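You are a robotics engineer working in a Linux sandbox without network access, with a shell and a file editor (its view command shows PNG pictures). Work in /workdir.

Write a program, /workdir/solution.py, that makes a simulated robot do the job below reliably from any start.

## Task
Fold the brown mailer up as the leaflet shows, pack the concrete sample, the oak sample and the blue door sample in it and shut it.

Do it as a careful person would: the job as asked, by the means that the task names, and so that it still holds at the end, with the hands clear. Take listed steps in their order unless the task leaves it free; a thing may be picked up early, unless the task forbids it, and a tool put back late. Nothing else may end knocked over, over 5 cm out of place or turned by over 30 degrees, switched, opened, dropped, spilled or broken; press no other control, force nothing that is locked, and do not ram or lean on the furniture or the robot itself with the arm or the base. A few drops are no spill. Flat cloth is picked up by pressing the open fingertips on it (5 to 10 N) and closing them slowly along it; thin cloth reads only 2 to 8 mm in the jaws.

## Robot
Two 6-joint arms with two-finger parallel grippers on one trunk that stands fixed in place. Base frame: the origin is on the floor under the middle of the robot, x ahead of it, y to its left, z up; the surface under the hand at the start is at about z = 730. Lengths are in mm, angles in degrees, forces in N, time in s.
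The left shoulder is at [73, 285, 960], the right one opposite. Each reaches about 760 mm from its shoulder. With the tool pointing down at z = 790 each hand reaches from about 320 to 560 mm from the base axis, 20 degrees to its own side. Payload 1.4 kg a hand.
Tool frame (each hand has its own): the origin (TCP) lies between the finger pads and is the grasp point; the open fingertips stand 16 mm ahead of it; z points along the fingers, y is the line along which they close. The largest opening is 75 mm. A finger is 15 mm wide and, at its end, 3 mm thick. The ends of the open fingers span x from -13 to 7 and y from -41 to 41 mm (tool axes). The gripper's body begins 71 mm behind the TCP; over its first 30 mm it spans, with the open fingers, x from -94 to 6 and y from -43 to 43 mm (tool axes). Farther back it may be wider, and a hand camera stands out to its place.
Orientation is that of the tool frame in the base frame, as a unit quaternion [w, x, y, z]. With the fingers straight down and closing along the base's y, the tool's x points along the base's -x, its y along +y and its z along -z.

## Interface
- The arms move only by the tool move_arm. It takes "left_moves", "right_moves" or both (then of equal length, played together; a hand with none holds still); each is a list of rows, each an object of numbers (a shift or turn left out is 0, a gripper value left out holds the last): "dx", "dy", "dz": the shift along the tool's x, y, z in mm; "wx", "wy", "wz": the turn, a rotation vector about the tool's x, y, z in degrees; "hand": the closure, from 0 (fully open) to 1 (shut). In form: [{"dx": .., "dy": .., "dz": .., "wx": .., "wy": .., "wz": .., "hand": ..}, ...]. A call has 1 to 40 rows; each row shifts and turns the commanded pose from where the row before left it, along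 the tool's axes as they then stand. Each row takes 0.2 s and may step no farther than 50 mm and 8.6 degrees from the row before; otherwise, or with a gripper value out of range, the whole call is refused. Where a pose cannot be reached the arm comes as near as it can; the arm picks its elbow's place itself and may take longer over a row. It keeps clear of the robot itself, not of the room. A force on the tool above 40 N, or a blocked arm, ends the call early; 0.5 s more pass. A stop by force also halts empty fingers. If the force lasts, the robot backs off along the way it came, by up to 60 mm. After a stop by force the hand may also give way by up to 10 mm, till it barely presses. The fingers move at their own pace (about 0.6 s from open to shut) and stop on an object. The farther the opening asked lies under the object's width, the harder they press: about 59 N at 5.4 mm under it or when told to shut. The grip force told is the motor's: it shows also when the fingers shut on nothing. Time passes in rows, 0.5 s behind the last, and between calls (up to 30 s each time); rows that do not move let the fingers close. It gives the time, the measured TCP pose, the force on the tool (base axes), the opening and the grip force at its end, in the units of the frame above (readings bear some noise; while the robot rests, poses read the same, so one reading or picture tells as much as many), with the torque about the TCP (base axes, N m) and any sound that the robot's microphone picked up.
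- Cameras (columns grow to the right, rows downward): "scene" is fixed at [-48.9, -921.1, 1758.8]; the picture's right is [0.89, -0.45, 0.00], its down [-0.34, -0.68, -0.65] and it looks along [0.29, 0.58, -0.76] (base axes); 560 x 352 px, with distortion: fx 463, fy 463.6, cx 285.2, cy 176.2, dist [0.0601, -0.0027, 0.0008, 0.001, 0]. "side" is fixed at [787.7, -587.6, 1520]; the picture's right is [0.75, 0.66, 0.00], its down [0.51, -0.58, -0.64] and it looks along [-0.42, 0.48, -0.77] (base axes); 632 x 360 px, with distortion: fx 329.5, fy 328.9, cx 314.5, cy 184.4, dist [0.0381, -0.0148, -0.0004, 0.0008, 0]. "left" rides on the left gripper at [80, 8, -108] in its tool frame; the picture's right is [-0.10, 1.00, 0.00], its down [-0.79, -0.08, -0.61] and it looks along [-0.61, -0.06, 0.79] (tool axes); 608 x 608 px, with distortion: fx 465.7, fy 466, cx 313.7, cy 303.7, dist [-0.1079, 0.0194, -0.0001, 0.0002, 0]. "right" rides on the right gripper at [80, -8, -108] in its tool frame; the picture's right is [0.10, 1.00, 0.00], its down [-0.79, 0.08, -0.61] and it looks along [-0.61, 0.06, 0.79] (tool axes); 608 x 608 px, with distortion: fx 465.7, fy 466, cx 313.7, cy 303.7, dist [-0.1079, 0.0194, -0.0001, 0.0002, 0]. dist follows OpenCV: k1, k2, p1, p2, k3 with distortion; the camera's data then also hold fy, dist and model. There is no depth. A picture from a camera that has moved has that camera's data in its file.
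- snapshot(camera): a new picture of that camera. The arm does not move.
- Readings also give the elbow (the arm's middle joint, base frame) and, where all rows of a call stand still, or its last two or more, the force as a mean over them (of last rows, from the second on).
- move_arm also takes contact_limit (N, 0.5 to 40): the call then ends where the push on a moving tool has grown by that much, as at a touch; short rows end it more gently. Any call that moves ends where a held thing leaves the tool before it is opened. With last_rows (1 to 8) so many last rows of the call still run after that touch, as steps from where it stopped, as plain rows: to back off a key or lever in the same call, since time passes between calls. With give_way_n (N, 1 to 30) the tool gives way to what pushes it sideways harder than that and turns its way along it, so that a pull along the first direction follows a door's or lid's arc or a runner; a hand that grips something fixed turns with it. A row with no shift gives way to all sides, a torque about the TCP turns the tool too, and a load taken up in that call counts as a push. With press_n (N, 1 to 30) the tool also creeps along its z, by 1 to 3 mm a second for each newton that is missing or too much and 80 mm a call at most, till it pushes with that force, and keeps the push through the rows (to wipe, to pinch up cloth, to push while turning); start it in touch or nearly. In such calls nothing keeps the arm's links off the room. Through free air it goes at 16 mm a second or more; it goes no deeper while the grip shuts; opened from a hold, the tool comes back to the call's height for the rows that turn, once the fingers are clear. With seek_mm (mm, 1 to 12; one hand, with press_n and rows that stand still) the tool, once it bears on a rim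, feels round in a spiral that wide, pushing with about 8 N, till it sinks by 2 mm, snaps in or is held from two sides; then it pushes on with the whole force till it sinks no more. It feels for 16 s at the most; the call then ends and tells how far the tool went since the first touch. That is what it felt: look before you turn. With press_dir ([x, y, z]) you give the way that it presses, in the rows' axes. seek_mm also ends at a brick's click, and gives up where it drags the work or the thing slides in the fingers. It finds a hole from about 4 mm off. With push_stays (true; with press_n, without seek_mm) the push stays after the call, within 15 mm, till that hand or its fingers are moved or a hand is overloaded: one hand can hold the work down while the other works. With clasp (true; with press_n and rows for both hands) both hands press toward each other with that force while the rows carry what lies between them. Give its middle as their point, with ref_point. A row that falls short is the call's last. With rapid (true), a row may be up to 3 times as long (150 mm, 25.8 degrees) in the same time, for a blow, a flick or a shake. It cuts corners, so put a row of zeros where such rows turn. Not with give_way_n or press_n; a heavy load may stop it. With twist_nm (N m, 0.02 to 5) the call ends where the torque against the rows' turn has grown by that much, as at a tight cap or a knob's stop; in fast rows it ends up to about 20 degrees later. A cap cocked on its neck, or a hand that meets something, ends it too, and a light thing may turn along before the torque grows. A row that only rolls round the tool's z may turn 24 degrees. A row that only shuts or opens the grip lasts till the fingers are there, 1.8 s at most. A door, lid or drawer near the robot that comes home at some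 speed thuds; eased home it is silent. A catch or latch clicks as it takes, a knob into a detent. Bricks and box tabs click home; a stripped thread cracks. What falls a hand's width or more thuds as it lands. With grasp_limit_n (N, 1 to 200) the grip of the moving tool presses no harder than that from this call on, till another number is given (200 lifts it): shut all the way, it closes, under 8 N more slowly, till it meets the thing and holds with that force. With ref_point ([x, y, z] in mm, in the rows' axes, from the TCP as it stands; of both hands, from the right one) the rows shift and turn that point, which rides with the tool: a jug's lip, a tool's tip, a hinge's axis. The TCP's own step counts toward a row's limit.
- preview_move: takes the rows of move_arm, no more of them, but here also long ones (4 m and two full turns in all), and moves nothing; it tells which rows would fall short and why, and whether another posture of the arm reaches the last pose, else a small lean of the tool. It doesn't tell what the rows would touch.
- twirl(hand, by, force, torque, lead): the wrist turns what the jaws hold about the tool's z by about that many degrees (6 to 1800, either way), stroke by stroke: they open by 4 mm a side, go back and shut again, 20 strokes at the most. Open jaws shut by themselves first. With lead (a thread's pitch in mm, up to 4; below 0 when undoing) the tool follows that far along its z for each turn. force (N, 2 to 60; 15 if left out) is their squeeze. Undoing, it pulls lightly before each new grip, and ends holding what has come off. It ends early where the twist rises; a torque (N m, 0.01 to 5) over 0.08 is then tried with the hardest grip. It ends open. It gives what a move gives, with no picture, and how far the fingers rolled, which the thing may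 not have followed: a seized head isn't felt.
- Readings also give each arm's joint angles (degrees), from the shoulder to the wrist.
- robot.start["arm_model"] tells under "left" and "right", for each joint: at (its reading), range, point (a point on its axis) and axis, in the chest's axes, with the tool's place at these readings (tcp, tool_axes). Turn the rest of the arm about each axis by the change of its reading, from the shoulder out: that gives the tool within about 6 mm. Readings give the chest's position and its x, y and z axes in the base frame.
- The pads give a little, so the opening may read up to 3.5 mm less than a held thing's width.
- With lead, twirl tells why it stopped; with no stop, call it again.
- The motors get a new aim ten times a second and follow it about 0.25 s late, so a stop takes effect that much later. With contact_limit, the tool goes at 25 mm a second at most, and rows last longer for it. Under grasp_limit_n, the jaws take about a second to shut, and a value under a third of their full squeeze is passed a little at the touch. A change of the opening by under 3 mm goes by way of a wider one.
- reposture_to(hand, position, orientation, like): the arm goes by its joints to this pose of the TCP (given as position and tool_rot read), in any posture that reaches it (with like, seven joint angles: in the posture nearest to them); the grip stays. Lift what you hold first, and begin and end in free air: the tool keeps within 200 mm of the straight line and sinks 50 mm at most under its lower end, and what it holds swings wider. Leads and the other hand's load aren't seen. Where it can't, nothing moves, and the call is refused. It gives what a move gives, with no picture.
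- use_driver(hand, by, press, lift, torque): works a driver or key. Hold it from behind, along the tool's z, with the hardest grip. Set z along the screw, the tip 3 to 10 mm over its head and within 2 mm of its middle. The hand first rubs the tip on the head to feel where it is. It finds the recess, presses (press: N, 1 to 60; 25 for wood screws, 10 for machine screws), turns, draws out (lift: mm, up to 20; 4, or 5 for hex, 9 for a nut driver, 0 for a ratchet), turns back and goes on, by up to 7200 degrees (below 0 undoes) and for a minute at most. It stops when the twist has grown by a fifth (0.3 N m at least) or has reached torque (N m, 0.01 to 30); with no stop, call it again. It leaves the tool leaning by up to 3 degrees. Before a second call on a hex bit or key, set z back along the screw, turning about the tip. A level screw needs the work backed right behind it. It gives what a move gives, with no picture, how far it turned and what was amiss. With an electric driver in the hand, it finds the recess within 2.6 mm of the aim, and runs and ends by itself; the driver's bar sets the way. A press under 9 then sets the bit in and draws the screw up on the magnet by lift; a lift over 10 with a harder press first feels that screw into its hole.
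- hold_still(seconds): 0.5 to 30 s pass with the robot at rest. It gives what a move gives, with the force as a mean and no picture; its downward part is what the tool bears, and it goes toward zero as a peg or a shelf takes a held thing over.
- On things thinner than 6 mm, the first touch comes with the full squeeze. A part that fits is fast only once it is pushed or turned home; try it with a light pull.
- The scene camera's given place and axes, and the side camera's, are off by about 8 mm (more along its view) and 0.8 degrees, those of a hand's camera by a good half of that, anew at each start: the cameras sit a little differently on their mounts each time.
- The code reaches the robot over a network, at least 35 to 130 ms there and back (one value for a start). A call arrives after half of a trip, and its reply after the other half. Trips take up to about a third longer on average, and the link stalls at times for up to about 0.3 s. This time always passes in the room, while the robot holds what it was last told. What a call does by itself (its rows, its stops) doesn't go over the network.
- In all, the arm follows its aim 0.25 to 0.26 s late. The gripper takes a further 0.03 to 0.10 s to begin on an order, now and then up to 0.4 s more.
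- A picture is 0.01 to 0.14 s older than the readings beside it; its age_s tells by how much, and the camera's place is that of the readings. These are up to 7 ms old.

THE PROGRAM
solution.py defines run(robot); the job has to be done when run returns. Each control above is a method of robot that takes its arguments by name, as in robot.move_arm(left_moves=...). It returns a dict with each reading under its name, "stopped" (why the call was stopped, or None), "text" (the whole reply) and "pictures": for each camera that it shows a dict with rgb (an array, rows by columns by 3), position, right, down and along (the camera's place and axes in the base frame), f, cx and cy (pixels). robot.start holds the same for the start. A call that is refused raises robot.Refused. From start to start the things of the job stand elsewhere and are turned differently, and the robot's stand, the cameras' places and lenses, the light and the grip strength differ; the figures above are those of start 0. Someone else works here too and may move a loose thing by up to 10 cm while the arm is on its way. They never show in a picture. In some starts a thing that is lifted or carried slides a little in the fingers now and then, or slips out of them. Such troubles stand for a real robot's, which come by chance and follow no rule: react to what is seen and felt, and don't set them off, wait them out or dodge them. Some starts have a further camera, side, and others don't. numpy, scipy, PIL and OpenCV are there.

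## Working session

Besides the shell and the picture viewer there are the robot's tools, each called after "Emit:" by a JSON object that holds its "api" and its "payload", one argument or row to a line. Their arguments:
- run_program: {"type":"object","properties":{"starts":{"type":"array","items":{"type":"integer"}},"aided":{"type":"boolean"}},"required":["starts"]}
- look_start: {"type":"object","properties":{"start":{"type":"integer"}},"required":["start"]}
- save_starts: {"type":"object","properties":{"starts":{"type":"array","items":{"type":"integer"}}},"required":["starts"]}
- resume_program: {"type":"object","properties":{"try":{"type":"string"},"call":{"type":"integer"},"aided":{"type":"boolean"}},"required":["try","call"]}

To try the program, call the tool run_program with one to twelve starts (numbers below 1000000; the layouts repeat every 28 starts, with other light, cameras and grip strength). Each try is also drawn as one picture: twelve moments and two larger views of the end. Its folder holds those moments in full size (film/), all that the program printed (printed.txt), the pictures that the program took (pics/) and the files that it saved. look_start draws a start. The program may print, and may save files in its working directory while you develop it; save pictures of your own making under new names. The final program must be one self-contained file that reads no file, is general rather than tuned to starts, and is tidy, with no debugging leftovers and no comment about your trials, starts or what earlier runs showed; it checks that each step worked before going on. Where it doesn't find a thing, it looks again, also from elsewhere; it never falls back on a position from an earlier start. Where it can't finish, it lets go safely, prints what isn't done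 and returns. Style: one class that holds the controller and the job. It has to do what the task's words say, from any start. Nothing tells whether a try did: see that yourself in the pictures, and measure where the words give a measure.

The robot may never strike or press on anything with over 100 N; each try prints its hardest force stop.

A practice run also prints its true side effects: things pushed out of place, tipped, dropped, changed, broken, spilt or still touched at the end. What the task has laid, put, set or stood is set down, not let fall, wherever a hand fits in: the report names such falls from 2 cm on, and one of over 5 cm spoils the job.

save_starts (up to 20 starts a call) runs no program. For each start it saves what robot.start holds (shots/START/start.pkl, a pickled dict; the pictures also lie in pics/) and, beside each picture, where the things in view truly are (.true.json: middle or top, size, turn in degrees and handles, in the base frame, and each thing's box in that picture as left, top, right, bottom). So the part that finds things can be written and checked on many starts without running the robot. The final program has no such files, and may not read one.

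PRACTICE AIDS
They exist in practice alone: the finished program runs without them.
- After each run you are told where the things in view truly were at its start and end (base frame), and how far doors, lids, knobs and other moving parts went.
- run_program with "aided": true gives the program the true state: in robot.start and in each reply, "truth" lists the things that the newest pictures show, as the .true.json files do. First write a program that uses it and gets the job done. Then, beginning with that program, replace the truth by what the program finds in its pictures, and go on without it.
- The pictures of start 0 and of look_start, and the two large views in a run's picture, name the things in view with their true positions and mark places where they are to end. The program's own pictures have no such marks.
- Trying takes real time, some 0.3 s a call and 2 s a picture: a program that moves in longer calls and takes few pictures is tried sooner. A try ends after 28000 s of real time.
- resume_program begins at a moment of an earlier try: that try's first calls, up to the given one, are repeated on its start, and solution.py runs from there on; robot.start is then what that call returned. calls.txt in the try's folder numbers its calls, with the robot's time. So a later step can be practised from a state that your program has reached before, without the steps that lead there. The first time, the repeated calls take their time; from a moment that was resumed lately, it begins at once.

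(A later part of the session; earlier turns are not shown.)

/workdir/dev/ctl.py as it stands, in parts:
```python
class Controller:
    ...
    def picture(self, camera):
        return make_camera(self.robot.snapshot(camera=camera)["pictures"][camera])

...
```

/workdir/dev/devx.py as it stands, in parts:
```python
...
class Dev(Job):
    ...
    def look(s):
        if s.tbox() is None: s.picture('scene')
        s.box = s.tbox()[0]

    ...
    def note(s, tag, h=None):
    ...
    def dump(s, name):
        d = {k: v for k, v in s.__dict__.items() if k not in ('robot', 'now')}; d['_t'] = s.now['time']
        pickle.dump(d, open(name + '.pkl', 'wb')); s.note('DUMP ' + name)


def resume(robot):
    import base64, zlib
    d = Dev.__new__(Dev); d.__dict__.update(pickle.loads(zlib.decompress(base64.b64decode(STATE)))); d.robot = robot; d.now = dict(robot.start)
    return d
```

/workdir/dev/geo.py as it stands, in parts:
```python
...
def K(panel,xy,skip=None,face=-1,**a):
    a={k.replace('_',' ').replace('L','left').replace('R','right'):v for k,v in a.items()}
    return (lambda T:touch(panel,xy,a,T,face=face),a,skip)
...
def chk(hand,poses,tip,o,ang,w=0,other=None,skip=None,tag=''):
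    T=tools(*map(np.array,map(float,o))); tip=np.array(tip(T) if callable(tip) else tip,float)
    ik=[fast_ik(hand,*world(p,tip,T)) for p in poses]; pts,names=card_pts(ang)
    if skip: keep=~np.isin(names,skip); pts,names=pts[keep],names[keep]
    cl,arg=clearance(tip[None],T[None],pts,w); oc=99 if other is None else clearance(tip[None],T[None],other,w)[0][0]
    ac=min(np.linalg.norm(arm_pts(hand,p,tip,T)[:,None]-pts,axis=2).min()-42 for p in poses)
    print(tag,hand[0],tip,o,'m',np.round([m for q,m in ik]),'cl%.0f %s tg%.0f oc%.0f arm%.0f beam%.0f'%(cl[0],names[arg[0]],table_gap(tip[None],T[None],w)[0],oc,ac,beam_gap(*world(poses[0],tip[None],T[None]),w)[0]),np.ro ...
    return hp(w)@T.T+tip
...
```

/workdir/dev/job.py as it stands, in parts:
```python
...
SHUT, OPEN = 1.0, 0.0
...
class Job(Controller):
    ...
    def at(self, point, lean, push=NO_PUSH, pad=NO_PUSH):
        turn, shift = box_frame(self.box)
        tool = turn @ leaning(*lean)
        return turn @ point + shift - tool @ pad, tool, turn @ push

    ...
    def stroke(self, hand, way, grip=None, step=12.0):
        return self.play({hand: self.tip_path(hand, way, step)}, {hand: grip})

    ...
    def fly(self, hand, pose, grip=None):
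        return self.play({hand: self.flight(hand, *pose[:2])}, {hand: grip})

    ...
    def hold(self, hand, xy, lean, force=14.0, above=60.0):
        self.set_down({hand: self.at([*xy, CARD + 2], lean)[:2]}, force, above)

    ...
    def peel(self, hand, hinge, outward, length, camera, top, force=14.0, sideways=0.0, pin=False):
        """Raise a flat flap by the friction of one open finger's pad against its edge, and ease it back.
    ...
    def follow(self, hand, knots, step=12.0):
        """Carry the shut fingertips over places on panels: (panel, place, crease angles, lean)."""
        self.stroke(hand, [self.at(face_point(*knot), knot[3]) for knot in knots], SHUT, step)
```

```bash
cd /workdir/dev; cat ctl.py job.py
```

```text
class Controller:
    def __init__(self, robot):
        self.robot = robot
        self.now = dict(robot.start)
        chest = np.array(robot.start["chest position"])
        self.arms = {h: make_arm(robot.start["arm_model"][h], chest) for h in HANDS}
        self.command = {h: self.read_pose(h) for h in HANDS}
        self.aim = {h: self.joints(h) for h in HANDS}
        self.lean = {h: np.zeros(6) for h in HANDS}
        self.push = {h: np.zeros(3) for h in HANDS}
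        self.sights = []
        self.poses = []
        self.box = None

    # ---- readings
    def joints(self, hand):
        return np.array(self.now[hand + "_joint angles"])[JOINTS]

    def read_pose(self, hand):
        return np.array(self.now[hand + "_position"], float), from_quat(self.now[hand + "_tool_rot"])

    def correction(self, hand, q, error=None):
        read, read_axes = forward(self.arms[hand], q)[:2]
        true, true_axes = true_forward(self.arms[hand], q, error)[:2]
        turn = true_axes @ read_axes.T
        return turn, true - turn @ read, read_axes

    def true_pose(self, hand):
        turn, shift, _ = self.correction(hand, self.joints(hand))
        tcp, tool = self.read_pose(hand)
        return turn @ tcp + shift, turn @ tool

    def true_camera(self, hand, q, cam, error=None):
        e = self.arms[hand]["error"] if error is None else error
        turn, shift, tool = self.correction(hand, q, e)
        return dict(cam, at=turn @ (cam["at"] + tool @ e[9:12]) + shift,
                    axes=turn @ from_rotvec(tool @ e[6:9]) @ cam["axes"])

    def picture(self, camera):
        return make_camera(self.robot.snapshot(camera=camera)["pictures"][camera])

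    # ---- motion
    def play(self, paths, grips=None, **options):
        """Send one row for each joint posture in the paths."""
        count = max(len(path) for path in paths.values())
        for first in range(0, count, 40):
            rows = {}
            for hand, path in paths.items():
                rows[hand] = []
                for i in range(first, min(first + 40, count)):
                    self.aim[hand] = path[min(i, len(path) - 1)]
                    tcp, tool = forward(self.arms[hand], self.aim[hand])[:2]
                    last, last_tool = self.command[hand]
                    step = np.r_[last_tool.T @ (tcp - last), to_rotvec(last_tool.T @ tool)]
                    row = dict(zip(("dx", "dy", "dz", "wx", "wy", "wz"), map(float, step)))
                    if grips and grips.get(hand) is not None:
                        grip = np.atleast_1d(grips[hand])
                        row["hand"] = float(grip[min(i, len(grip) - 1)])
                    rows[hand].append(row)
                    self.command[hand] = tcp, tool
            reply = self.robot.move_arm(**{h + "_moves": r for h, r in rows.items()}, **options)
            self.now.update(reply)
            if reply["stopped"]:
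                for hand in paths:
                    self.aim[hand], self.lean[hand], self.push[hand] = self.joints(hand), np.zeros(6), np.zeros(3)
                    self.synchronise(hand)
                return False
        return True

    def joint_path(self, hand, goal, start=None, step=40.0, turn=7.5):
        arm = self.arms[hand]
        start = self.aim[hand] if start is None else start
        poses = [forward(arm, start + (goal - start) * u)[:2] for u in np.linspace(0, 1, 9)]
        need = max(max(np.linalg.norm(a[0] - b[0]) / step, np.linalg.norm(to_rotvec(a[1].T @ b[1])) / turn)
                   for a, b in zip(poses, poses[1:]))
        return [start + (goal - start) * u for u in np.linspace(0, 1, int(8 * need) + 2)[1:]]

    def solve(self, hand, tip, tool, seed=None):
        return inverse(self.arms[hand], tip - tool @ TIP, tool, self.aim[hand] if seed is None else seed)

    def tip_path(self, hand, way, step=30.0, turn=7.0):
        """Joint postures that carry the fingertips straight through these poses, pushing with these forces."""
        arm, q = self.arms[hand], self.aim[hand]
        rest = q - self.lean[hand]
        tcp, tool = true_forward(arm, rest)[:2]
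        tip, push, path = tcp + tool @ TIP, self.push[hand], []
        for next_tip, next_tool, next_push in way:
            spin = to_rotvec(tool.T @ next_tool)
            count = int(max(np.linalg.norm(next_tip - tip) / step, np.linalg.norm(spin) / turn,
                            np.linalg.norm(next_push - push) / 4) * 0.999) + 1
            for u in np.arange(1, count + 1) / count:
                place = tip + (next_tip - tip) * u
                rest, miss = self.solve(hand, place, tool @ from_rotvec(spin * u), rest)
                if miss > 3:
                    print("MISS", hand, np.round(place), round(miss, 1), np.round(rest))
                points, axes = true_forward(arm, rest)[2:]
                torque = cross(axes, place - points) @ (push + (next_push - push) * u) / 1000
                self.lean[hand] = torque * (SOFTNESS + arm["error"][18:24])
                path += self.joint_path(hand, rest + self.lean[hand], q, 48.0, 8.3)
                q = path[-1]
            tip, tool, push = next_tip, next_tool, next_push
        self.push[hand] = push
        return path

    def synchronise(self, hand):
        """Make the commanded pose known exactly."""
        tcp, tool = forward(self.arms[hand], self.aim[hand])[:2]
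        x, y, z, w = Rotation.from_matrix(tool).as_quat()
        self.now.update(self.robot.reposture_to(hand=hand, position=[float(v) for v in tcp],
                                                orientation=[float(w), float(x), float(y), float(z)],
                                                like=[float(v) for v in np.insert(self.aim[hand], 2, 0)]))
        self.command[hand] = tcp, tool

    # ---- calibration
    def sight(self, hand, reaches):
        cam, q = self.picture(hand), self.joints(hand)
        seen, information, match = place_camera(self.true_camera(hand, q, cam), self.box, reaches)
        if match < 40:
            return False
        turn, shift = box_frame(self.box)
        both = np.kron(np.eye(2), turn)
        tcp, _, points, axes = forward(self.arms[hand], q)
        jitter = 0.06 * np.vstack([axes.T, np.radians(cross(axes, cam["at"] - points)).T])
        noise = 0.8 * np.linalg.inv(information + 1e-4 * np.eye(6)) + jitter @ jitter.T
        self.sights.append(dict(hand=hand, q=q, cam=dict(at=cam["at"], axes=cam["axes"]), pose=len(self.poses) - 1,
                                at=turn.T @ (seen["at"] - shift), axes=turn.T @ seen["axes"], match=match,
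                                whiten=np.linalg.inv(np.linalg.cholesky(both.T @ noise @ both))))
        return True

    def calibrate(self):
        """Fit both arms' errors and the blank's poses to all sights so far."""
        x = np.r_[self.arms["left"]["error"], self.arms["right"]["error"], np.ravel(self.poses)]
        mean = np.r_[ERROR_MEAN, ERROR_MEAN, np.ravel(self.poses)]
        weight = 1 / np.r_[ERROR_SPREAD, ERROR_SPREAD, np.tile([50, 50, 20], len(self.poses))] ** 2
        for _ in range(2):
            normal, pull = np.diag(weight), weight * (x - mean)
            for i, hand in enumerate(HANDS):
                arm, used = self.arms[hand], np.arange(24) + 24 * i
                error, jac = jacobian(lambda e: (true_forward(arm, arm["at"], e)[0] - arm["tcp"]) / 4.0, x[used])
                normal[np.ix_(used, used)] += jac.T @ jac
                pull[used] += jac.T @ error
            for s in self.sights:
                used = np.r_[np.arange(24) + 24 * HANDS.index(s["hand"]), 48 + 3 * s["pose"] + np.arange(3)]

                def miss(y):
                    cam = self.true_camera(s["hand"], s["q"], s["cam"], y[:24])
                    turn, shift = box_frame(y[24:])
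                    return s["whiten"] @ np.r_[to_rotvec(turn.T @ cam["axes"] @ s["axes"].T),
                                               turn.T @ (cam["at"] - shift) - s["at"]]

                error, jac = jacobian(miss, x[used])
                s["miss"] = np.linalg.norm(error)
                trust = min(1.0, 6 / s["miss"]) ** 2 if _ else 1.0
                normal[np.ix_(used, used)] += trust * jac.T @ jac
                pull[used] += trust * jac.T @ error
            x = x - np.linalg.solve(normal, pull)
        self.arms["left"]["error"], self.arms["right"]["error"] = x[:24], x[24:48]
        self.poses = list(x[48:].reshape(-1, 3))
        self.box = self.poses[-1].copy()


TIP_CORNERS = np.array([[x, s * y, z] for x, y, z in ((6.5, 2.5, 0), (-3, 2.5, 0), (-12, 3.5, -5)) for s in (1, -1)])
NO_PUSH = np.zeros(3)
SHUT, OPEN = 1.0, 0.0


def face_point(panel, xy, folds, lean, gap=0.0):
    """Where the shut fingertips stand when they touch a panel's outer face at a place."""
    turn, shift = panel_frames(folds)[panel]
    normal = turn[:, 2]
    return turn @ [*xy, 0] + shift - normal * ((TIP_CORNERS @ leaning(*lean).T @ normal).max() + gap)


class Job(Controller):
    # ---- strokes in the blank's frame
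    def at(self, point, lean, push=NO_PUSH, pad=NO_PUSH):
        turn, shift = box_frame(self.box)
        tool = turn @ leaning(*lean)
        return turn @ point + shift - tool @ pad, tool, turn @ push

    def tip_pose(self, hand):
        tcp, tool = true_forward(self.arms[hand], self.aim[hand] - self.lean[hand])[:2]
        return tcp + tool @ TIP, tool

    def stroke(self, hand, way, grip=None, step=12.0):
        return self.play({hand: self.tip_path(hand, way, step)}, {hand: grip})

    def flight(self, hand, tip, tool):
        return self.joint_path(hand, self.solve(hand, tip, tool, self.arms[hand]["at"])[0])

    def fly(self, hand, pose, grip=None):
        return self.play({hand: self.flight(hand, *pose[:2])}, {hand: grip})

    def rise(self, hand, by=70.0):
        tip, tool = self.tip_pose(hand)
        return self.tip_path(hand, [(tip, tool, NO_PUSH), (tip - 8 * tool[:, 2], tool, NO_PUSH),
                                    (tip - by * tool[:, 2], tool, NO_PUSH)])

    def lift_off(self, hands, by=70.0):
        self.play({hand: self.rise(hand, by) for hand in hands})

    def park(self, hands=HANDS):
        down = leaning(0, 0, 180)
        self.play({h: self.flight(h, np.array([290, 300 if h == "left" else -300, 990.0]), down) for h in hands},
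                  dict.fromkeys(hands, SHUT))

    def upright(self, hand, point):
        """An orientation that reaches a point well: leaning outward the farther away it is."""
        out = point[:2] - self.arms[hand]["point"][0][:2]
        tilt = np.radians(np.clip((np.linalg.norm(out) - 370) / 7, 0, 38))
        return tool_axes([*(unit(out) * np.sin(tilt)), -np.cos(tilt)], [*-out, 0])

    def set_down(self, poses, force, above=60.0):
        """Put fingertips on places and press."""
        self.play({h: self.flight(h, tip - above * tool[:, 2], tool) for h, (tip, tool) in poses.items()},
                  dict.fromkeys(poses, SHUT))
        self.play({h: self.tip_path(h, [(tip - 10 * tool[:, 2], tool, NO_PUSH)])
                   + self.tip_path(h, [(tip, tool, NO_PUSH), (tip, tool, -force * EZ)], 6)
                   for h, (tip, tool) in poses.items()})

    def hold(self, hand, xy, lean, force=14.0, above=60.0):
        self.set_down({hand: self.at([*xy, CARD + 2], lean)[:2]}, force, above)

    def drag(self, tracks, force=6.0):
        """Press fingertips on things and slide them along these tracks."""
        self.set_down({h: (track[0], self.upright(h, track[0])) for h, track in tracks.items()}, force)
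        paths = {}
        for hand, track in tracks.items():
            way = [(b, self.upright(hand, b), force * (0.4 * unit(b - a + 1e-6) - EZ)) for a, b in zip(track, track[1:])]
            paths[hand] = self.tip_path(hand, way + [(*way[-1][:2], -force * EZ)], 40)
        self.play(paths)
        for hand in tracks: self.note('dragged', hand)
        self.lift_off(tracks, 50)

    def slide_blank(self, goal):
        spots = np.array([[x, y, CARD + 2] for x in range(-120, 311, 20) for y in range(-240, 241, 20)
                          if all(any(cv2.pointPolygonTest(p["outline"].astype(np.float32), (x + dx, y + dy), True) > -3
                                     for p in PANELS.values()) for dx in (-12, 12) for dy in (-12, 12))], float)
        for _ in range(8):
            self.look()
            left = np.r_[goal[:2] - self.box[:2], wrap(goal[2] - self.box[2])]
            if np.linalg.norm(left[:2]) < 15 and abs(left[2]) < 5:
                return
            count = int(max(np.linalg.norm(left[:2]) / 12, abs(left[2]) / 3)) + 3
            frames = [box_frame(self.box + left * u) for u in np.linspace(0, 1, count)]
            tracks = np.array([spots @ turn.T + shift for turn, shift in frames])
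            ease = {}
            for hand in HANDS:
                reach = np.linalg.norm(tracks[..., :2] - self.arms[hand]["point"][0][:2], axis=2)
                ease[hand] = np.minimum(np.minimum(590 - reach, reach - 240), tracks[..., 0] - self.table_edge - 15)
            apart = tracks[:, :, None, :2] - tracks[:, None, :, :2]
            both = np.minimum(np.minimum(ease["left"][:, :, None], ease["right"][:, None]),
                              np.minimum(apart[..., 1] - 110, np.linalg.norm(apart, axis=3) - 190))
            both = np.minimum.accumulate(both)
            steps = int((both.max((1, 2)) > 0).sum())
            i, j = np.unravel_index(both[steps - 1].argmax(), both.shape[1:])
            print("slide", self.box, steps, count, spots[i], spots[j], both[steps - 1].max())
            self.drag({"left": tracks[:steps, i], "right": tracks[:steps, j]})

    # ---- folding
    def peel(self, hand, hinge, outward, length, camera, top, force=14.0, sideways=0.0, pin=False):
        """Raise a flat flap by the friction of one open finger's pad against its edge, and ease it back.

        With pin, the other finger stays just over the panel behind the crease and keeps that down."""
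        hinge, outward = np.array([*hinge, 2.0]), np.array([*outward, 0.0])

        def pose(angle, push, beyond=0.0, above=0.0):
            radial = outward * np.cos(np.radians(angle)) + EZ * np.sin(np.radians(angle))
            tilt = np.degrees(np.arcsin((7 - 0.88 * length * radial[2]) / 75)) if pin else 10
            lean = (*(-tilt * outward + sideways * cross(EZ, outward))[:2], camera)
            pad = np.array([2, 37.5 * np.sign(leaning(*lean)[:, 1] @ outward), 0])
            return self.at(hinge + (length + beyond) * radial + above * EZ, lean,
                           -push * radial - (EZ if angle == 0 and above <= 0 else 0), pad)

        self.fly(hand, pose(0, 0, 10, 50), OPEN)
        self.stroke(hand, [pose(0, 0, 5, 7)], step=25)
        self.stroke(hand, [pose(0, 0, 3, -0.5), pose(0, force / 2), pose(0, force, 0, -1)], step=3)
        self.note("in", hand)
        for angle in np.linspace(0, top, 6)[1:]:
            self.stroke(hand, [pose(angle, force)], step=6)
            self.note("arc %d" % angle, hand)
        for angle, push, beyond in ((top * 0.75, force * 0.8, 0), (top / 2, force * 0.6, 0), (top / 2, 0, 3)):
            self.stroke(hand, [pose(angle, push, beyond)], step=6)
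            self.note("back %d" % angle, hand)
        self.stroke(hand, [pose(top / 2, 0, 14), pose(top / 2, 0, 20, 40)], step=20)
        self.note("off", hand)

    def follow(self, hand, knots, step=12.0):
        """Carry the shut fingertips over places on panels: (panel, place, crease angles, lean)."""
        self.stroke(hand, [self.at(face_point(*knot), knot[3]) for knot in knots], SHUT, step)
```

```bash
cd /workdir/dev; cat devx.py x.py build.py geo.py
```

```text
import pickle, time, os
np.set_printoptions(suppress=True, linewidth=200, precision=1)
SHORT = {'front wall': 'front', 'back wall': 'back', 'lid': 'lid', 'tuck flap': 'tuck'}
for _s in ('left', 'right'):
    for _a, _b in (('front ear', 'front ear'), ('back ear', 'back ear'), ('outer wall', 'outer'), ('wall top', 'top'), ('inner wall', 'inner'), ('lid wing', 'wing')):
        SHORT[_s + ' ' + _a] = _s + ' ' + _b
DOWN = tool_axes([0, 0, -1], [-1, 0, 0])
ABBR = lambda k: k.replace('left ', 'L').replace('right ', 'R').replace('front ear', 'fe').replace('back ear', 'be').replace('outer', 'o').replace('inner', 'i').replace('wing', 'w').replace('top', 't')


class Dev(Job):
    def tangles(s):
        return {SHORT[t['name'][13:]]: t['now'] for t in s.now.get('truth', []) if t['name'][13:] in SHORT}

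    def thing(s, name):
        return next((t for t in s.now.get('truth', []) if t['name'].startswith(name)), None)

    def tbox(s):
        for t in s.now.get('truth', []):
            if t['name'] == 'brown mailer': return np.array([t['centre'][0], t['centre'][1], (t['yaw'] + 270) % 360 - 180]), t['centre'][2], t['tilt']

    def picture(s, camera):
        r = s.robot.snapshot(camera=camera)
        if 'truth' in r: s.now['truth'] = r['truth']
        return make_camera(r['pictures'][camera])

    def look(s):
        if s.tbox() is None: s.picture('scene')
        s.box = s.tbox()[0]

    def tipb(s, h):
        tcp, tool = s.true_pose(h); R, t = box_frame(s.box); return R.T @ (tcp + tool @ TIP - t)

    def note(s, tag, h=None):
        o = [tag, 't%.0f' % s.now['time']]; f = lambda v: '(%.0f %.0f %.0f)' % tuple(v)
        R, t = box_frame(s.box)
        if h: o += [h[0] + f(s.tipb(h)), 'e' + f(s.tipb(h) - R.T @ (s.tip_pose(h)[0] - t)), 'F' + f(R.T @ s.now[h + '_contact_force'])]
        a = {ABBR(k): round(v) for k, v in s.tangles().items() if abs(v) > 1.5}
        last = s.__dict__.get('_a', {}); s._a = a
        ch = a if h is None else {k: a.get(k, 0) for k in {**last, **a} if abs(a.get(k, 0) - last.get(k, 0)) > 0}
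        tb = s.tbox()
        if tb is not None:
            dd = np.r_[R[:2, :2].T @ (tb[0] - s.box)[:2], wrap((tb[0] - s.box)[2])]
            if abs(dd).max() > 1.2 or tb[2] > 0: o += ['box' + f(dd), 'tilt%d' % tb[2]]
        print(*o, ' '.join('%s=%d' % kv for kv in ch.items()), s.now.get('stopped') or '', *[l for l in s.now['text'].split('\n') if 'sound' in l or 'heard' in l or 'click' in l])

    def wait(s, t):
        s.now.update(s.robot.hold_still(seconds=t))

    def devcal(s, n=7):
        s.box = s.tbox()[0]; s.poses = [s.box.copy()]; rng = np.random.default_rng(1)
        s.park()
        for h in HANDS: s.synchronise(h)
        for h, sg in (('right', -1), ('left', 1)):
            K = s.arms[h]; k = 0
            while k < n:
                p = np.array([rng.uniform(250, 520), rng.uniform(-380, 80) if h == 'right' else rng.uniform(-200, 150), rng.uniform(785, 900)])
                az = np.degrees(np.arctan2(p[1] - sg * 300, p[0] - 60))
                R = rot(EZ, az) @ rot(EY, -rng.uniform(-10, 45)) @ rot(EX, rng.uniform(-30, 30)) @ rot(EZ, -85 + 170 * k / (n - 1)) @ DOWN
                q, e1 = inverse(K, p, R, s.aim[h], forward)
                if e1 > .5 or (q < K['range'][:, 0] + 8).any() or (q > K['range'][:, 1] - 8).any() or q[2] < 20: continue
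                cam = p + R @ [80, 0, -108]; v = R @ unit([-.3, 0, .95]); hit = cam + v * (733 - cam[2]) / v[2]
                if v[2] > -.5 or np.linalg.norm(hit[:2] - s.box[:2] - 60 * rot(EZ, s.box[2])[:2, 0]) > 190 or cam[2] < 900 or cam[0] < 210: continue
                path = s.joint_path(h, q)
                if min(forward(K, w)[0][2] for w in path) < 775: continue
                s.play({h: path + [q]}); k += 1
                if s.sight(h, (50, 40, 25, 14, 8, 5, 3, 3)):
                    s.calibrate()
                    if s.sights[-1]['miss'] > 12: s.sights.pop(); s.calibrate(); s.calibrate()
            s.park([h])
        print('cal', s.box, s.tbox(), [(x['match'], round(x['miss'], 1)) for x in s.sights]); print(s.arms['left']['error']); print(s.arms['right']['error'])

    def dump(s, name):
        d = {k: v for k, v in s.__dict__.items() if k not in ('robot', 'now')}; d['_t'] = s.now['time']
        pickle.dump(d, open(name + '.pkl', 'wb')); s.note('DUMP ' + name)


def resume(robot):
    import base64, zlib
    d = Dev.__new__(Dev); d.__dict__.update(pickle.loads(zlib.decompress(base64.b64decode(STATE)))); d.robot = robot; d.now = dict(robot.start)
    return d


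def run(robot):
    d = resume(robot); d.look(); M = (-40, 12, 255)
    d.stroke('right', [d.at([150, 0, 140], M), d.at([95, 0, 60], M)], step=25)
    d.hold('left', (-10, 0), (50, 20, 270)); d.note('hold', 'left')
    def go(b, N=0, R=0):
        r = np.array([np.cos(np.radians(b)), 0, np.sin(np.radians(b))]); n = np.array([-r[2], 0, r[0]])
        d.stroke('right', [d.at(face_point('back', (122, 0), dict(back=b), M), M, n * N - r * R)], step=10); d.note('%d' % b, 'right')
    go(80); go(95, 2); go(110, 4, 2)
    d.lift_off(['left'], 90); d.note('free'); d.park(['left'])
    go(125, 6, 4); go(135, 6, 4); go(145, 8, 3); go(155, 8, 2); go(165, 8); go(174, 10); 
    d.picture('scene'); d.picture('right')
    go(155, 6); go(135, 4, 2); go(115, 2, 2); go(100, 1, 1); go(85); go(70)
    d.picture('scene'); d.picture('side'); d.wait(.5); d.dump('up')
import sys,base64,zlib,os,pickle,re
os.chdir('/workdir/dev')
src=''.join(open(f).read() for f in ['core.py','model.py','ctl.py','job.py','devx.py',sys.argv[1]])
if len(sys.argv)>2:
    import glob
    run=glob.glob('/workdir/runs/%s_*'%sys.argv[2])[0]; raw=open(run+'/'+sys.argv[3]+'.pkl','rb').read()
    src+='\nSTATE=%r\n'%base64.b64encode(zlib.compress(raw)).decode()
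    t=pickle.loads(raw)['_t']; L=open(run+'/calls.txt').read().split('\n')
    print(run.split('/')[-1],t,[l[:60] for l in L if re.search(r'\b%s\b'%re.escape('%.1f'%t),l)])
compile(src,'s','exec'); open('/workdir/solution.py','w').write(src)
import os
exec(open('/workdir/dev/core.py').read()); exec(open('/workdir/dev/model.py').read())
from scipy.ndimage import distance_transform_edt
np.set_printoptions(suppress=True,linewidth=220,precision=1)
G0=np.array([-140.,-110,-290]); RES=2.0; GN=(135,111,180)
def hand_occ(w):
    x,y,z=np.meshgrid(*[G0[i]+RES*np.arange(GN[i]) for i in range(3)],indexing='ij'); s=-z; ay=abs(y)
    back=np.interp(s,[0,5,56,58,77],[-3,-12,-50,-90,-94]); th=np.interp(s,[0,28,66,77],[3,6.3,22,24])
    o=(s>=0)&(s<=77)&(x<=6.5)&(x>=back)&(ay>=w/2-0.5)&(ay<=w/2+th)
    o|=(s>=77)&(s<=112)&(x<=6.5)&(x>=-94)&(ay<=np.where(s<87,50,45))
    o|=(s>=110)&(s<=290)&((x+44)**2+y**2<=np.where(s<200,30,42)**2)
    o|=(abs(s-132)<=7)&(x>-44)&(x<85)&(ay<=12)
    o|=((x-86)**2+(s-131)**2+np.maximum(ay-8,0)**2<=18**2)
    return o
_S={}
def hand_sdf(w):
    if w not in _S:
        f=f'/tmp/sdf{w}.npy'
        if not os.path.exists(f):
            o=hand_occ(w); np.save(f,((distance_transform_edt(~o)-distance_transform_edt(o)+np.where(o,.5,-.5))*RES).astype(np.float32))
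        _S[w]=np.load(f)
    return _S[w]
def sdf(loc,w=0):
    S=hand_sdf(w); i=np.rint((loc-G0.astype(np.float32))/RES).astype(np.int32); j=np.clip(i,0,np.array(GN)-1)
    return S[j[...,0],j[...,1],j[...,2]]+np.abs(i-j).max(-1)*RES
def hand_pts(w=0,n=500):
    S=hand_sdf(w); i=np.argwhere((S<0)&(S>-1.5)); P=G0+RES*i
    keep=[np.argmax(P[:,2])]; d=np.linalg.norm(P-P[keep[0]],axis=1)
    for _ in range(n): keep.append(np.argmax(d)); d=np.minimum(d,np.linalg.norm(P-P[keep[-1]],axis=1))
    return P[keep]
HP={}
def hp(w):
    if w not in HP: HP[w]=hand_pts(w)
    return HP[w]
def fast_ik(hand,tip,T):
    """tip (...,3), T (...,3,3) world -> q, margin (deg; reach counted as elbow margin)"""
    z,x=T[...,2],T[...,0]; W=tip-(166.3+16)*z-44*x-np.array([60,300 if hand=='left' else -300,960.])
    az=np.arctan2(W[...,1],W[...,0]); r=np.stack([np.cos(az),np.sin(az),0*az],-1); t=np.stack([-np.sin(az),np.cos(az),0*az],-1)
    yaw=np.arcsin(np.clip((z*t).sum(-1),-1,1)); psi=np.arctan2(-z[...,2],(z*r).sum(-1))
    x0=-np.sin(psi)[...,None]*r-np.cos(psi)[...,None]*EZ; roll=np.arctan2((cross(x0,x)*z).sum(-1),(x0*x).sum(-1))
    R=np.hypot(W[...,0],W[...,1])-20-74*np.cos(psi); H=W[...,2]+74*np.sin(psi); D=np.hypot(R,H); a,b=264.,252.24
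    c=(a*a+b*b-D*D)/(2*a*b); inner=np.degrees(np.arccos(np.clip(c,-1,1))); q3=90+(103.76-inner)
    q2=np.degrees(np.arctan2(R,H)-np.arccos(np.clip((a*a+D*D-b*b)/(2*a*D),-1,1)))
    q=np.stack([np.degrees(az),q2,q3,np.degrees(psi)-q2-q3+90,90+np.degrees(yaw),np.degrees(roll)],-1)
    m=np.minimum(q-[-148,-88,2,-88,2,-118],[148,118,175,88,178,118]-q)
    m[...,2]=np.minimum(m[...,2],(a+b-D)*0.8)
    return q,m.min(-1)
def tools(hx,hy,phi):
    z=np.stack([np.tan(np.radians(hx)),np.tan(np.radians(hy)),-np.ones_like(hx,float)],-1); z=z/np.linalg.norm(z,axis=-1,keepdims=True)
    v=np.stack([np.cos(np.radians(phi)),np.sin(np.radians(phi)),0*phi],-1)
    x=v-(z-EZ)*((z*v).sum(-1)/(1-z[...,2]))[...,None]
    return np.stack([x,cross(z,x),z],-1)
def sample_panel(o,step=7):
    P=[]
    for a,b in zip(o,np.roll(o,-1,0)): P+=list(a+(b-a)*np.linspace(0,1,int(np.linalg.norm(b-a)/4)+2)[:-1,None])
    lo,hi=o.min(0),o.max(0)
    for x in np.arange(lo[0]+step/2,hi[0],step):
        for y in np.arange(lo[1]+step/2,hi[1],step):
            if cv2.pointPolygonTest(o.astype(np.float32),(float(x),float(y)),True)>2: P.append([x,y])
    return np.c_[P,np.full(len(P),1.5)]
PP={k:sample_panel(p['outline'],9) for k,p in PANELS.items()}
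def card_pts(ang):
    F=panel_frames(ang); return np.vstack([PP[k]@F[k][0].T+F[k][1] for k in PP]),np.concatenate([[k]*len(PP[k]) for k in PP])
TIPS=np.array([[x,y*sg,z] for x,y,z in ((6.5,2.5,0),(-3,2.5,0),(-12,3.5,-5)) for sg in (1,-1)])
def touch(panel,xy,ang,T,gap=0,face=-1):
    """tip centre so that the shut tip touches the panel's outer (face -1) side"""
    R,t=panel_frames(ang)[panel]; n=-face*R[:,2]; c=R@np.array([*xy,0 if face<0 else 3])+t
    o=np.einsum('...ij,kj->...ki',T,TIPS); return c-n*((o@n).max(-1)+gap)[...,None]
def clearance(tip,T,pts,w=0,smin=14):
    """worst shortfall against the wanted clearance; tip (N,3), T (N,3,3)"""
    out=np.empty(len(tip)); arg=np.empty(len(tip),int); near=np.linalg.norm(pts-tip.mean(0),axis=1)<300; idx=np.nonzero(near)[0]; P=pts[near].astype(np.float32)
    if not len(P): return np.full(len(tip),99.),np.zeros(len(tip),int)
    for k in range(0,len(tip),300):
        loc=np.matmul(P[None]-tip[k:k+300,None].astype(np.float32),T[k:k+300].astype(np.float32))
        d=sdf(loc,w)-1.5; s=np.linalg.norm(loc,axis=-1); d=np.where(s<smin,50,d-np.clip(0.08*(s-25),-1,7))
        out[k:k+300]=d.min(1); arg[k:k+300]=idx[d.argmin(1)]
    return out,arg
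def table_gap(tip,T,w=0):
    H=hp(w); H=H[H[:,2]<-25]; return (tip[:,None,2]+T[:,2]@H.T-np.clip(0.12*(-H[:,2]-20),0,12)).min(1)
def world(pose,tip,T):
    R,t=box_frame(pose); return tip@R.T+t,R@T
def beam_gap(tipw,Tw,w=0):
    H=hp(w)[::3]; P=tipw[:,None]+np.einsum('nij,kj->nki',Tw,H)
    return np.maximum(P[...,0]-130,np.maximum(870-P[...,2],P[...,2]-919)).min(1)-20
def plan(hand,poses,knots,other=None,grid=None,smooth=0.06,w=0,want=None,verbose=True):
    """knots: (tipfun(T), angles); DP over tool orientations"""
    hx,hy,ph=[a.ravel().astype(float) for a in np.meshgrid(*(grid or (np.arange(-50,51,10),np.arange(-50,51,10),np.arange(0,360,15))),indexing='ij')]
    T=tools(hx,hy,ph); C=[];info=[];I=[]
    for k,(f,ang,*rest) in enumerate(knots):
        tip=f(T)+np.zeros((len(T),3)); m=np.min([fast_ik(hand,*world(p,tip,T))[1] for p in poses],0); tg=table_gap(tip,T,w)
        i=np.nonzero((m>3)&(tg>-3))[0]; i=i[beam_gap(*world(poses[0],tip[i],T[i]),w)>0] if len(i) else i
        if not len(i): print('knot',k,'no pose',m.max()); return
        pts,names=card_pts(ang)
        if rest and rest[0]: keep=~np.isin(names,rest[0]); pts,names=pts[keep],names[keep]
        cl,arg=clearance(tip[i],T[i],pts,w); oc=np.full(len(i),99.) if other is None else clearance(tip[i],T[i],other,w)[0]-20
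        cost=np.maximum(3-cl,0)**2*.3+np.maximum(-cl,0)*4+np.maximum(-oc,0)*2+np.maximum(14-m[i],0)**2*.1+np.maximum(2-tg[i],0)**2+0.001*(hx[i]**2+hy[i]**2)
        b=np.argsort(cost)[:900]; I.append(i[b]); C.append(cost[b]); info.append((tip[i][b],m[i][b],cl[b],names[arg[b]],tg[i][b],oc[b],fast_ik(hand,*world(poses[0],tip[i][b],T[i][b]))[0]))
    acc=C[0]; back=[]
    for k in range(1,len(knots)):
        tr=T[I[k]].reshape(-1,9)@T[I[k-1]].reshape(-1,9).T; d=np.degrees(np.arccos(np.clip((tr-1)/2,-1,1)))
        d=d+1000*(abs(info[k][6][:,5,None]-info[k-1][6][None,:,5])>120)
        tot=acc[None]+smooth*d+smooth*0.05*d*d; back.append(tot.argmin(1)); acc=tot.min(1)+C[k]
    j=[acc.argmin()]
    for b in back[::-1]: j.append(b[j[-1]])
    j=j[::-1]
    if verbose:
        for k,a in enumerate(j):
            n=I[k][a]; t,m,cl,nm,tg,oc,q=[v[a] for v in info[k]]; print(k,t,(int(hx[n]),int(hy[n]),int(ph[n])),'m%.0f cl%.0f %s tg%.0f oc%.0f'%(m,cl,nm,tg,oc),np.round(q))
    print('cost %.1f'%acc.min()); return [(hx[I[k][a]],hy[I[k][a]],ph[I[k][a]]) for k,a in enumerate(j)]
def holder(tip,o,w=0):
    return hp(w)@tools(*map(np.array,o)).T+tip
def K(panel,xy,skip=None,face=-1,**a):
    a={k.replace('_',' ').replace('L','left').replace('R','right'):v for k,v in a.items()}
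    return (lambda T:touch(panel,xy,a,T,face=face),a,skip)
def A(**a): return {k.replace('_',' ').replace('L','left').replace('R','right'):v for k,v in a.items()}
def arm_pts(hand,pose,tip,T):
    """forearm surface points in the box frame"""
    tw,Tw=world(pose,tip,T); q=np.radians(fast_ik(hand,tw,Tw)[0]); base=np.array([60,300 if hand=='left' else -300,960.]); r=np.array([np.cos(q[0]),np.sin(q[0]),0])
    el=base+20*r+264*(np.sin(q[1])*r+np.cos(q[1])*EZ); W=tw-182.3*Tw[:,2]-44*Tw[:,0]; psi=q[3]+q[1]+q[2]-np.pi/2
    w4=W-74*(np.cos(psi)*r-np.sin(psi)*EZ); R,t=box_frame(pose)
    C=np.vstack([el+(w4-el)*np.linspace(0,1,10)[:,None],w4+(W-w4)*np.linspace(0,1,4)[:,None]]); return (C-t)@R
def chk(hand,poses,tip,o,ang,w=0,other=None,skip=None,tag=''):
    T=tools(*map(np.array,map(float,o))); tip=np.array(tip(T) if callable(tip) else tip,float)
    ik=[fast_ik(hand,*world(p,tip,T)) for p in poses]; pts,names=card_pts(ang)
    if skip: keep=~np.isin(names,skip); pts,names=pts[keep],names[keep]
    cl,arg=clearance(tip[None],T[None],pts,w); oc=99 if other is None else clearance(tip[None],T[None],other,w)[0][0]
    ac=min(np.linalg.norm(arm_pts(hand,p,tip,T)[:,None]-pts,axis=2).min()-42 for p in poses)
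    print(tag,hand[0],tip,o,'m',np.round([m for q,m in ik]),'cl%.0f %s tg%.0f oc%.0f arm%.0f beam%.0f'%(cl[0],names[arg[0]],table_gap(tip[None],T[None],w)[0],oc,ac,beam_gap(*world(poses[0],tip[None],T[None]),w)[0]),np.round(ik[0][0]))
    return hp(w)@T.T+tip
def static(hand,poses,tip,states,other=None,w=0,n=6,skip=('floor',),grid=None,extra=None):
    hx,hy,ph=[a.ravel().astype(float) for a in np.meshgrid(*(grid or (np.arange(-50,51,10),np.arange(-50,51,10),np.arange(0,360,15))),indexing='ij')]
    T=tools(hx,hy,ph); tp=(tip(T) if callable(tip) else np.array(tip,float))+np.zeros((len(T),3)); m=np.min([fast_ik(hand,*world(p,tp,T))[1] for p in poses],0); tg=table_gap(tp,T,w)
    i=np.nonzero((m>3)&(tg>-3))[0]; i=i[np.min([beam_gap(*world(p,tp[i],T[i]),w) for p in poses],0)>0] if len(i) else i
    if not len(i): print('none',m.max()); return
    pts=np.vstack([p[~np.isin(nm,skip)] for p,nm in map(card_pts,states)]); pts=np.unique(np.round(pts/3),axis=0)*3
    cl=clearance(tp[i],T[i],pts,w)[0]; oc=np.full(len(i),99.) if other is None else clearance(tp[i],T[i],other,w)[0]
    cost=np.maximum(8-cl,0)**2*.3+np.maximum(-cl,0)*4+np.maximum(30-oc,0)**2*.1+np.maximum(16-m[i],0)**2*.1+np.maximum(2-tg[i],0)**2+0.001*(hx[i]**2+hy[i]**2)
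    for k in np.argsort(cost)[:n]: j=i[k]; print('  ',tp[j],(int(hx[j]),int(hy[j]),int(ph[j])),'m%.0f cl%.0f tg%.0f oc%.0f c%.1f'%(m[j],cl[k],tg[j],oc[k],cost[k]))
```

View /workdir/start0/pics/000_scene.png

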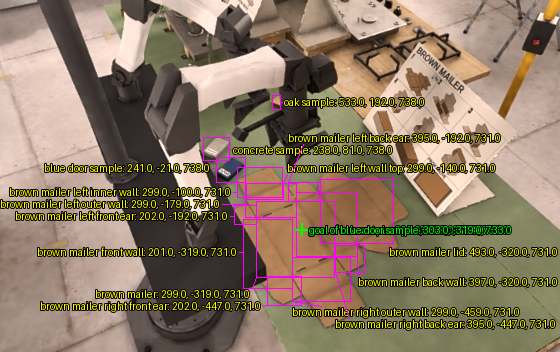

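```bash
cd /workdir; ls runs | tail -20; ls runs/018_start17 runs/018_start17/pics runs/018_start17/film; cat runs/018_start17/printed.txt | tail -40; cat dev/p3.py dev/mont.py dev/vis.py
```

```text
003_start0
004_start3
004_start4
005_start1
006_start1
007_start1
008_start1
009_start1
010_start1
011_start1
012_start17
013_start17
014_start17
015_start17
016_start17
017_start17
018_start17
019_start17
runs/018_start17:
calls.txt
down.pkl
film
film.png
pics
printed.txt
solution.py
up.pkl

runs/018_start17/film:
00_146s.png
01_155s.png
02_155s.png
03_164s.png
04_173s.png
05_173s.png
06_173s.png
07_173s.png
08_184s.png
09_185s.png
10_185s.png
11_186s.png

runs/018_start17/pics:
124_scene.json
124_scene.png
135_scene.json
135_scene.png
136_side.json
136_side.png
under t152 r(310 1 3) e(4 1 -3) F(6 1 -0)  
3 3 26 t153 r(302 2 31) e(8 2 -6) F(6 -0 1) tuck=30 lid=4 
22 14 25 t155 r(258 3 129) e(7 3 -6) F(3 2 -1) tuck=25 lid=13 back=20 
40 16 24 t156 r(202 3 186) e(5 3 -4) F(1 2 -2) tuck=24 back=40 lid=14 
60 17 24 t158 r(126 3 223) e(5 3 -2) F(0 -2 -1) tuck=23 back=63 lid=12 
78 17 24 t159 r(53 2 232) e(4 2 -1) F(1 3 2) tuck=22 back=83 lid=11 
94 17 24 t161 r(-12 1 219) e(3 1 -1) F(2 -3 -0) back=99 lid=10 
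108 17 24 t162 r(-64 0 195) e(2 0 0) F(1 -3 0) tuck=21 back=114 
free t164 tuck=21 lid=9 back=114 
120 18 24 t169 r(-104 -0 163) e(1 -0 1) F(1 1 0) box(0 0 0) tilt1 lid=8 back=127 
135 18 24 t170 r(-141 0 115) e(-1 0 2) F(1 -1 1) box(0 0 0) tilt5 lid=14 back=136 front=5 
150 18 22 t172 r(-163 0 62) e(0 0 3) F(1 1 2) box(0 0 0) tilt8 lid=29 front=8 back=138 Rbe=-4 
163 15 15 t173 r(-173 1 24) e(-2 1 3) F(1 -4 2) box(0 0 0) tilt7 tuck=22 front=7 lid=39 back=139 Rbe=-6 
172 6 3 t173 r(-176 1 21) e(-1 1 3) F(2 -2 2) box(0 0 0) tilt7 lid=40 
DUMP down t175 box(0 0 0) tilt7 tuck=22 front=7 lid=40 back=139 Rbe=-6 
163 10 10 t176 r(-173 0 40) e(-2 0 1) F(-1 1 -0) box(0 0 0) tilt4 front=4 lid=37 back=138 
150 10 15 t177 r(-157 1 87) e(0 1 1) F(-1 0 -0) box(3 0 0) tilt0 tuck=21 front=0 lid=29 back=134 Rbe=-2 
135 10 15 t178 r(-128 2 139) e(1 2 -0) F(0 -1 -0) box(4 0 0) tilt0 tuck=20 lid=26 back=123 Rbe=0 
120 8 15 t180 r(-82 2 187) e(-0 2 -1) F(-0 0 -1) box(4 0 0) tilt0 tuck=18 lid=24 back=109 
105 5 15 t181 r(-18 1 221) e(2 1 -2) F(1 -1 -2) box(4 0 0) tilt0 lid=21 back=94 
95 3 15 t182 r(28 2 233) e(2 2 -2) F(0 -1 -0) box(4 0 0) tilt0 lid=20 back=83 
85 0 15 t184 r(79 1 236) e(3 1 -1) F(0 -2 -1) box(4 0 0) tilt0 tuck=17 back=81 
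72 0 15 t185 r(130 0 229) e(2 0 1) F(-1 -2 0) box(4 0 0) tilt0  
DUMP up t186 box(4 0 0) tilt0 tuck=17 lid=20 back=81 
from geo import *
import sys
B=dict(back=80,lid=18,tuck=17,front=80)
P=[eval(sys.argv[1])]
for hand,s,wall,sx in (('right',-1,'back',1),('left',1,'back',1),('right',-1,'front',-1),('left',1,'front',-1)):
    print(hand,wall); n=hand[0].upper()+'_'+wall+'_ear'
    plan(hand,P,[K(hand+' '+wall+' ear',(sx*(61.5+h),s*(100+r)),**{n:e},**B) for e,h,r in ((0,16,48),(25,16,48),(55,16,46),(90,16,44),(125,16,44),(150,16,44),(172,16,44))],smooth=0.08)
import sys
from PIL import Image, ImageDraw
def mont(files,out,cols=3,scale=1.0):
    ims=[Image.open(f).convert('RGB') for f in files]
    ims=[i.resize((int(i.width*scale),int(i.height*scale)),Image.LANCZOS) for i in ims]
    w=max(i.width for i in ims); rows=[ims[k:k+cols] for k in range(0,len(ims),cols)]
    H=sum(max(i.height for i in r) for r in rows)
    W=Image.new('RGB',(w*min(cols,len(ims)),H)); y=0;k=0
    for r in rows:
        for j,i in enumerate(r):
            W.paste(i,(j*w,y)); ImageDraw.Draw(W).text((j*w+3,y+2),files[k].split('/')[-1],fill=(255,255,0)); k+=1
        y+=max(i.height for i in r)
    W.save(out)
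if __name__=='__main__':
    mont(sys.argv[4:],sys.argv[1],int(sys.argv[2]),float(sys.argv[3]))
import json,pickle,glob,numpy as np,cv2
from PIL import Image
from kin import *
class Cam:
    def __init__(s,p):
        s.rgb=p.get('rgb'); s.t=np.array(p['position'],float)
        u,_,v=np.linalg.svd(np.column_stack([p['right'],p['down'],p['along']])); s.R=u@v
        s.f=np.array([p['f'],p.get('fy',p['f'])]); s.c=np.array([p['cx'],p['cy']]); s.d=np.array(p.get('dist',[0]*5),float)
    def proj(s,P,R=None,t=None):
        R=s.R if R is None else R; t=s.t if t is None else t
        X=(np.asarray(P,float)-t)@R; z=np.maximum(X[...,2],1e-3); x=X[...,0]/z; y=X[...,1]/z
        r2=np.minimum(x*x+y*y,2.0); k1,k2,p1,p2,k3=s.d; g=1+r2*(k1+r2*(k2+r2*k3))
        return np.stack([x*g+2*p1*x*y+p2*(r2+2*x*x),y*g+p1*(r2+2*y*y)+2*p2*x*y],-1)*s.f+s.c
    def ray(s,uv):
        K=np.array([[s.f[0],0,s.c[0]],[0,s.f[1],s.c[1]],[0,0,1]])
        x=cv2.undistortPoints(np.asarray(uv,float).reshape(-1,1,2),K,s.d).reshape(-1,2)
        return np.c_[x,np.ones(len(x))]@s.R.T
    def onz(s,uv,z):
        r=s.ray(uv); return s.t+r*((z-s.t[2])/r[:,2])[:,None]
def load(f):
    p=json.load(open(f[:-4]+'.json')); p['rgb']=np.array(Image.open(f).convert('RGB')); return Cam(p)
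def truth(s):
    T={}
    for f in glob.glob(f'/workdir/shots/{s}/pics/*.true.json'):
        for t in json.load(open(f))['things']: T[t['name']]=t
    return T
NOM={'':(0,0),' back wall':(98,0),' front wall':(-98,0),' left back ear':(96.5,127.7),' right back ear':(96.5,-127.7),' left front ear':(-96.6,127.7),' right front ear':(-96.6,-127.7),' left inner wall':(0,219.2),' right inner wall':(0,-219.2),' left outer wall':(0,140),' right outer wall':(0,-140),' lid':(194.3,0),' left wall top':(0,179.9),' right wall top':(0,-179.9)}
def truepose(T):
    A=np.array([v for k,v in NOM.items() if 'brown mailer'+k in T]);B=np.array([T['brown mailer'+k]['centre'][:2] for k in NOM if 'brown mailer'+k in T])
    a=A-A.mean(0);b=B-B.mean(0); th=np.arctan2((a[:,0]*b[:,1]-a[:,1]*b[:,0]).sum(),(a*b).sum())
    R=rv([0,0,np.degrees(th)]); return R,np.r_[B.mean(0)-R[:2,:2]@A.mean(0),730.]
def rect(c,R,t,z=3,sc=2,x0=-160,x1=340,y0=-280,y1=280):
    X,Y=np.meshgrid(np.arange(x0,x1,1/sc),np.arange(y1,y0,-1/sc))
    uv=c.proj(np.stack([X,Y,0*X+z],-1)@R.T+t).astype(np.float32)
    return cv2.remap(c.rgb,uv[...,0],uv[...,1],cv2.INTER_CUBIC)
```

```bash
cd /workdir/dev; cat > x.py <<'E'


def run(robot):
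    d = resume(robot); d.look(); H = (10, 30, 285)
    d.stroke('right', [d.at([170, -120, 220], (-20, 25, 265)), d.at([110, -215, 160], (0, 30, 275)), d.at([15, -195, 90], H)], step=35)
    d.note('via', 'right')
    d.hold('right', (15, -150), H); d.note('hold', 'right')
    d.peel('left', (-61.5, -60), (-1, 0), 72.8, 270, 38)
    d.picture('scene'); d.dump('peeled')
    L = (48, 5, 270)
    d.fly('left', d.at([-175, 30, 50], L), SHUT)
    d.stroke('left', [d.at([-150, 30, 7], L), d.at([-122, 30, 5], L)], step=8); d.note('under', 'left')
    for a, lean in ((30, L), (50, L), (70, (45, 5, 270)), (90, (40, 5, 270)), (110, (35, 5, 270)), (125, (30, 5, 270)), (140, (25, 5, 270)), (148, (25, 5, 270))):
        d.follow('left', [('front', (-120, 30), dict(front=a), lean)]); d.note(str(a), 'left')
    d.picture('scene'); d.picture('side')
    for a, lean in ((125, (30, 5, 270)), (105, (35, 5, 270)), (85, (40, 5, 270)), (65, (40, 5, 270))):
        d.follow('left', [('front', (-120, 30), dict(front=a), lean)]); d.note(str(a), 'left')
    d.picture('scene'); d.dump('front')
E
python build.py x.py 018 up
cat > /tmp/c.py <<'E'
from geo import *
P=[(425,-128,-91)]; B=dict(back=81,lid=20,tuck=17)
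for t,o in (([170,-120,220],(-20,25,265)),([110,-215,160],(0,30,275)),([15,-195,90],(10,30,285))): chk('right',P,t,o,B)
h=chk('right',P,[15,-150,3],(10,30,285),B,skip=['right outer'])
for a,o in ((30,(48,5,270)),(70,(45,5,270)),(90,(40,5,270)),(110,(35,5,270)),(125,(30,5,270)),(140,(25,5,270))):
    f,an,_=K('front',(-120,30),front=a,**B); chk('left',P,f,o,an,other=h)
chk('left',P,[-175,30,50],(48,5,270),B,other=h);chk('left',P,[-150,30,7],(48,5,270),B,other=h)
E
PYTHONPATH=. python /tmp/c.py
```

```text
018_start17 186.2 ['108 186.2 s hold_still']Traceback (most recent call last):
  File "/tmp/c.py", line 1, in <module>
    from geo import *
  File "/workdir/dev/geo.py", line 2, in <module>
    exec(open('/workdir/dev/core.py').read()); exec(open('/workdir/dev/model.py').read())
    ~~~~^^^^^^^^^^^^^^^^^^^^^^^^^^^^^^^^^^^^^
  File "<string>", line 2, in <module>
ModuleNotFoundError: No module named 'cv2'
```

```bash
cd /workdir/dev; echo $PYTHONPATH; cp /tmp/c.py c.py; python c.py
```

```text
 r [ 170. -120.  220.] (-20, 25, 265) m [36.] cl115 right wing tg240 oc99 arm227 beam75 [-16. -18. 126.  52. 114.  -6.]
 r [ 110. -215.  160.] (0, 30, 275) m [24.] cl67 right wing tg180 oc99 arm175 beam9 [ 37. -44. 151.  49.  72.  29.]
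 r [  15. -195.   90.] (10, 30, 285) m [34.] cl37 right wing tg109 oc99 arm119 beam-42 [ 60.   1. 141.  31.  60.  44.]
 r [  15. -150.    3.] (10, 30, 285) m [33.] cl13 right top tg22 oc99 arm53 beam6 [ 51.  23. 142.   2.  61.  34.]
 l [-115.4   30.    25.2] (48, 5, 270) m [46.] cl-4 front tg34 oc133 arm127 beam200 [-22.  56.  87.  11.  48. -31.]
 l [-85.1  30.   55.2] (45, 5, 270) m [50.] cl4 front tg69 oc109 arm132 beam199 [-26.  54.  81.  18.  52. -35.]
 l [-65.1  30.   60. ] (40, 5, 270) m [56.] cl4 front tg76 oc87 arm135 beam198 [-30.  55.  75.  24.  58. -36.]
 l [-44.5  30.   57.6] (35, 5, 270) m [42.] cl9 front tg76 oc66 arm132 beam197 [-33.  59.  66.  31.  63. -38.]
 l [-30.4  30.   51.1] (30, 5, 270) m [28.] cl9 front tg71 oc53 arm104 beam196 [-36.  63.  56.  39.  68. -39.]
 l [-18.4  30.   41.1] (25, 5, 270) m [14.] cl9 front tg62 oc43 arm79 beam195 [-38.  70.  44.  47.  73. -40.]
 l [-175.   30.   50.] (48, 5, 270) m [43.] cl57 front tg59 oc177 arm206 beam201 [-15.  51.  91.  19.  45. -22.]
 l [-150.   30.    7.] (48, 5, 270) m [44.] cl13 front tg16 oc157 arm158 beam201 [-18.  58.  89.  11.  46. -26.]
```

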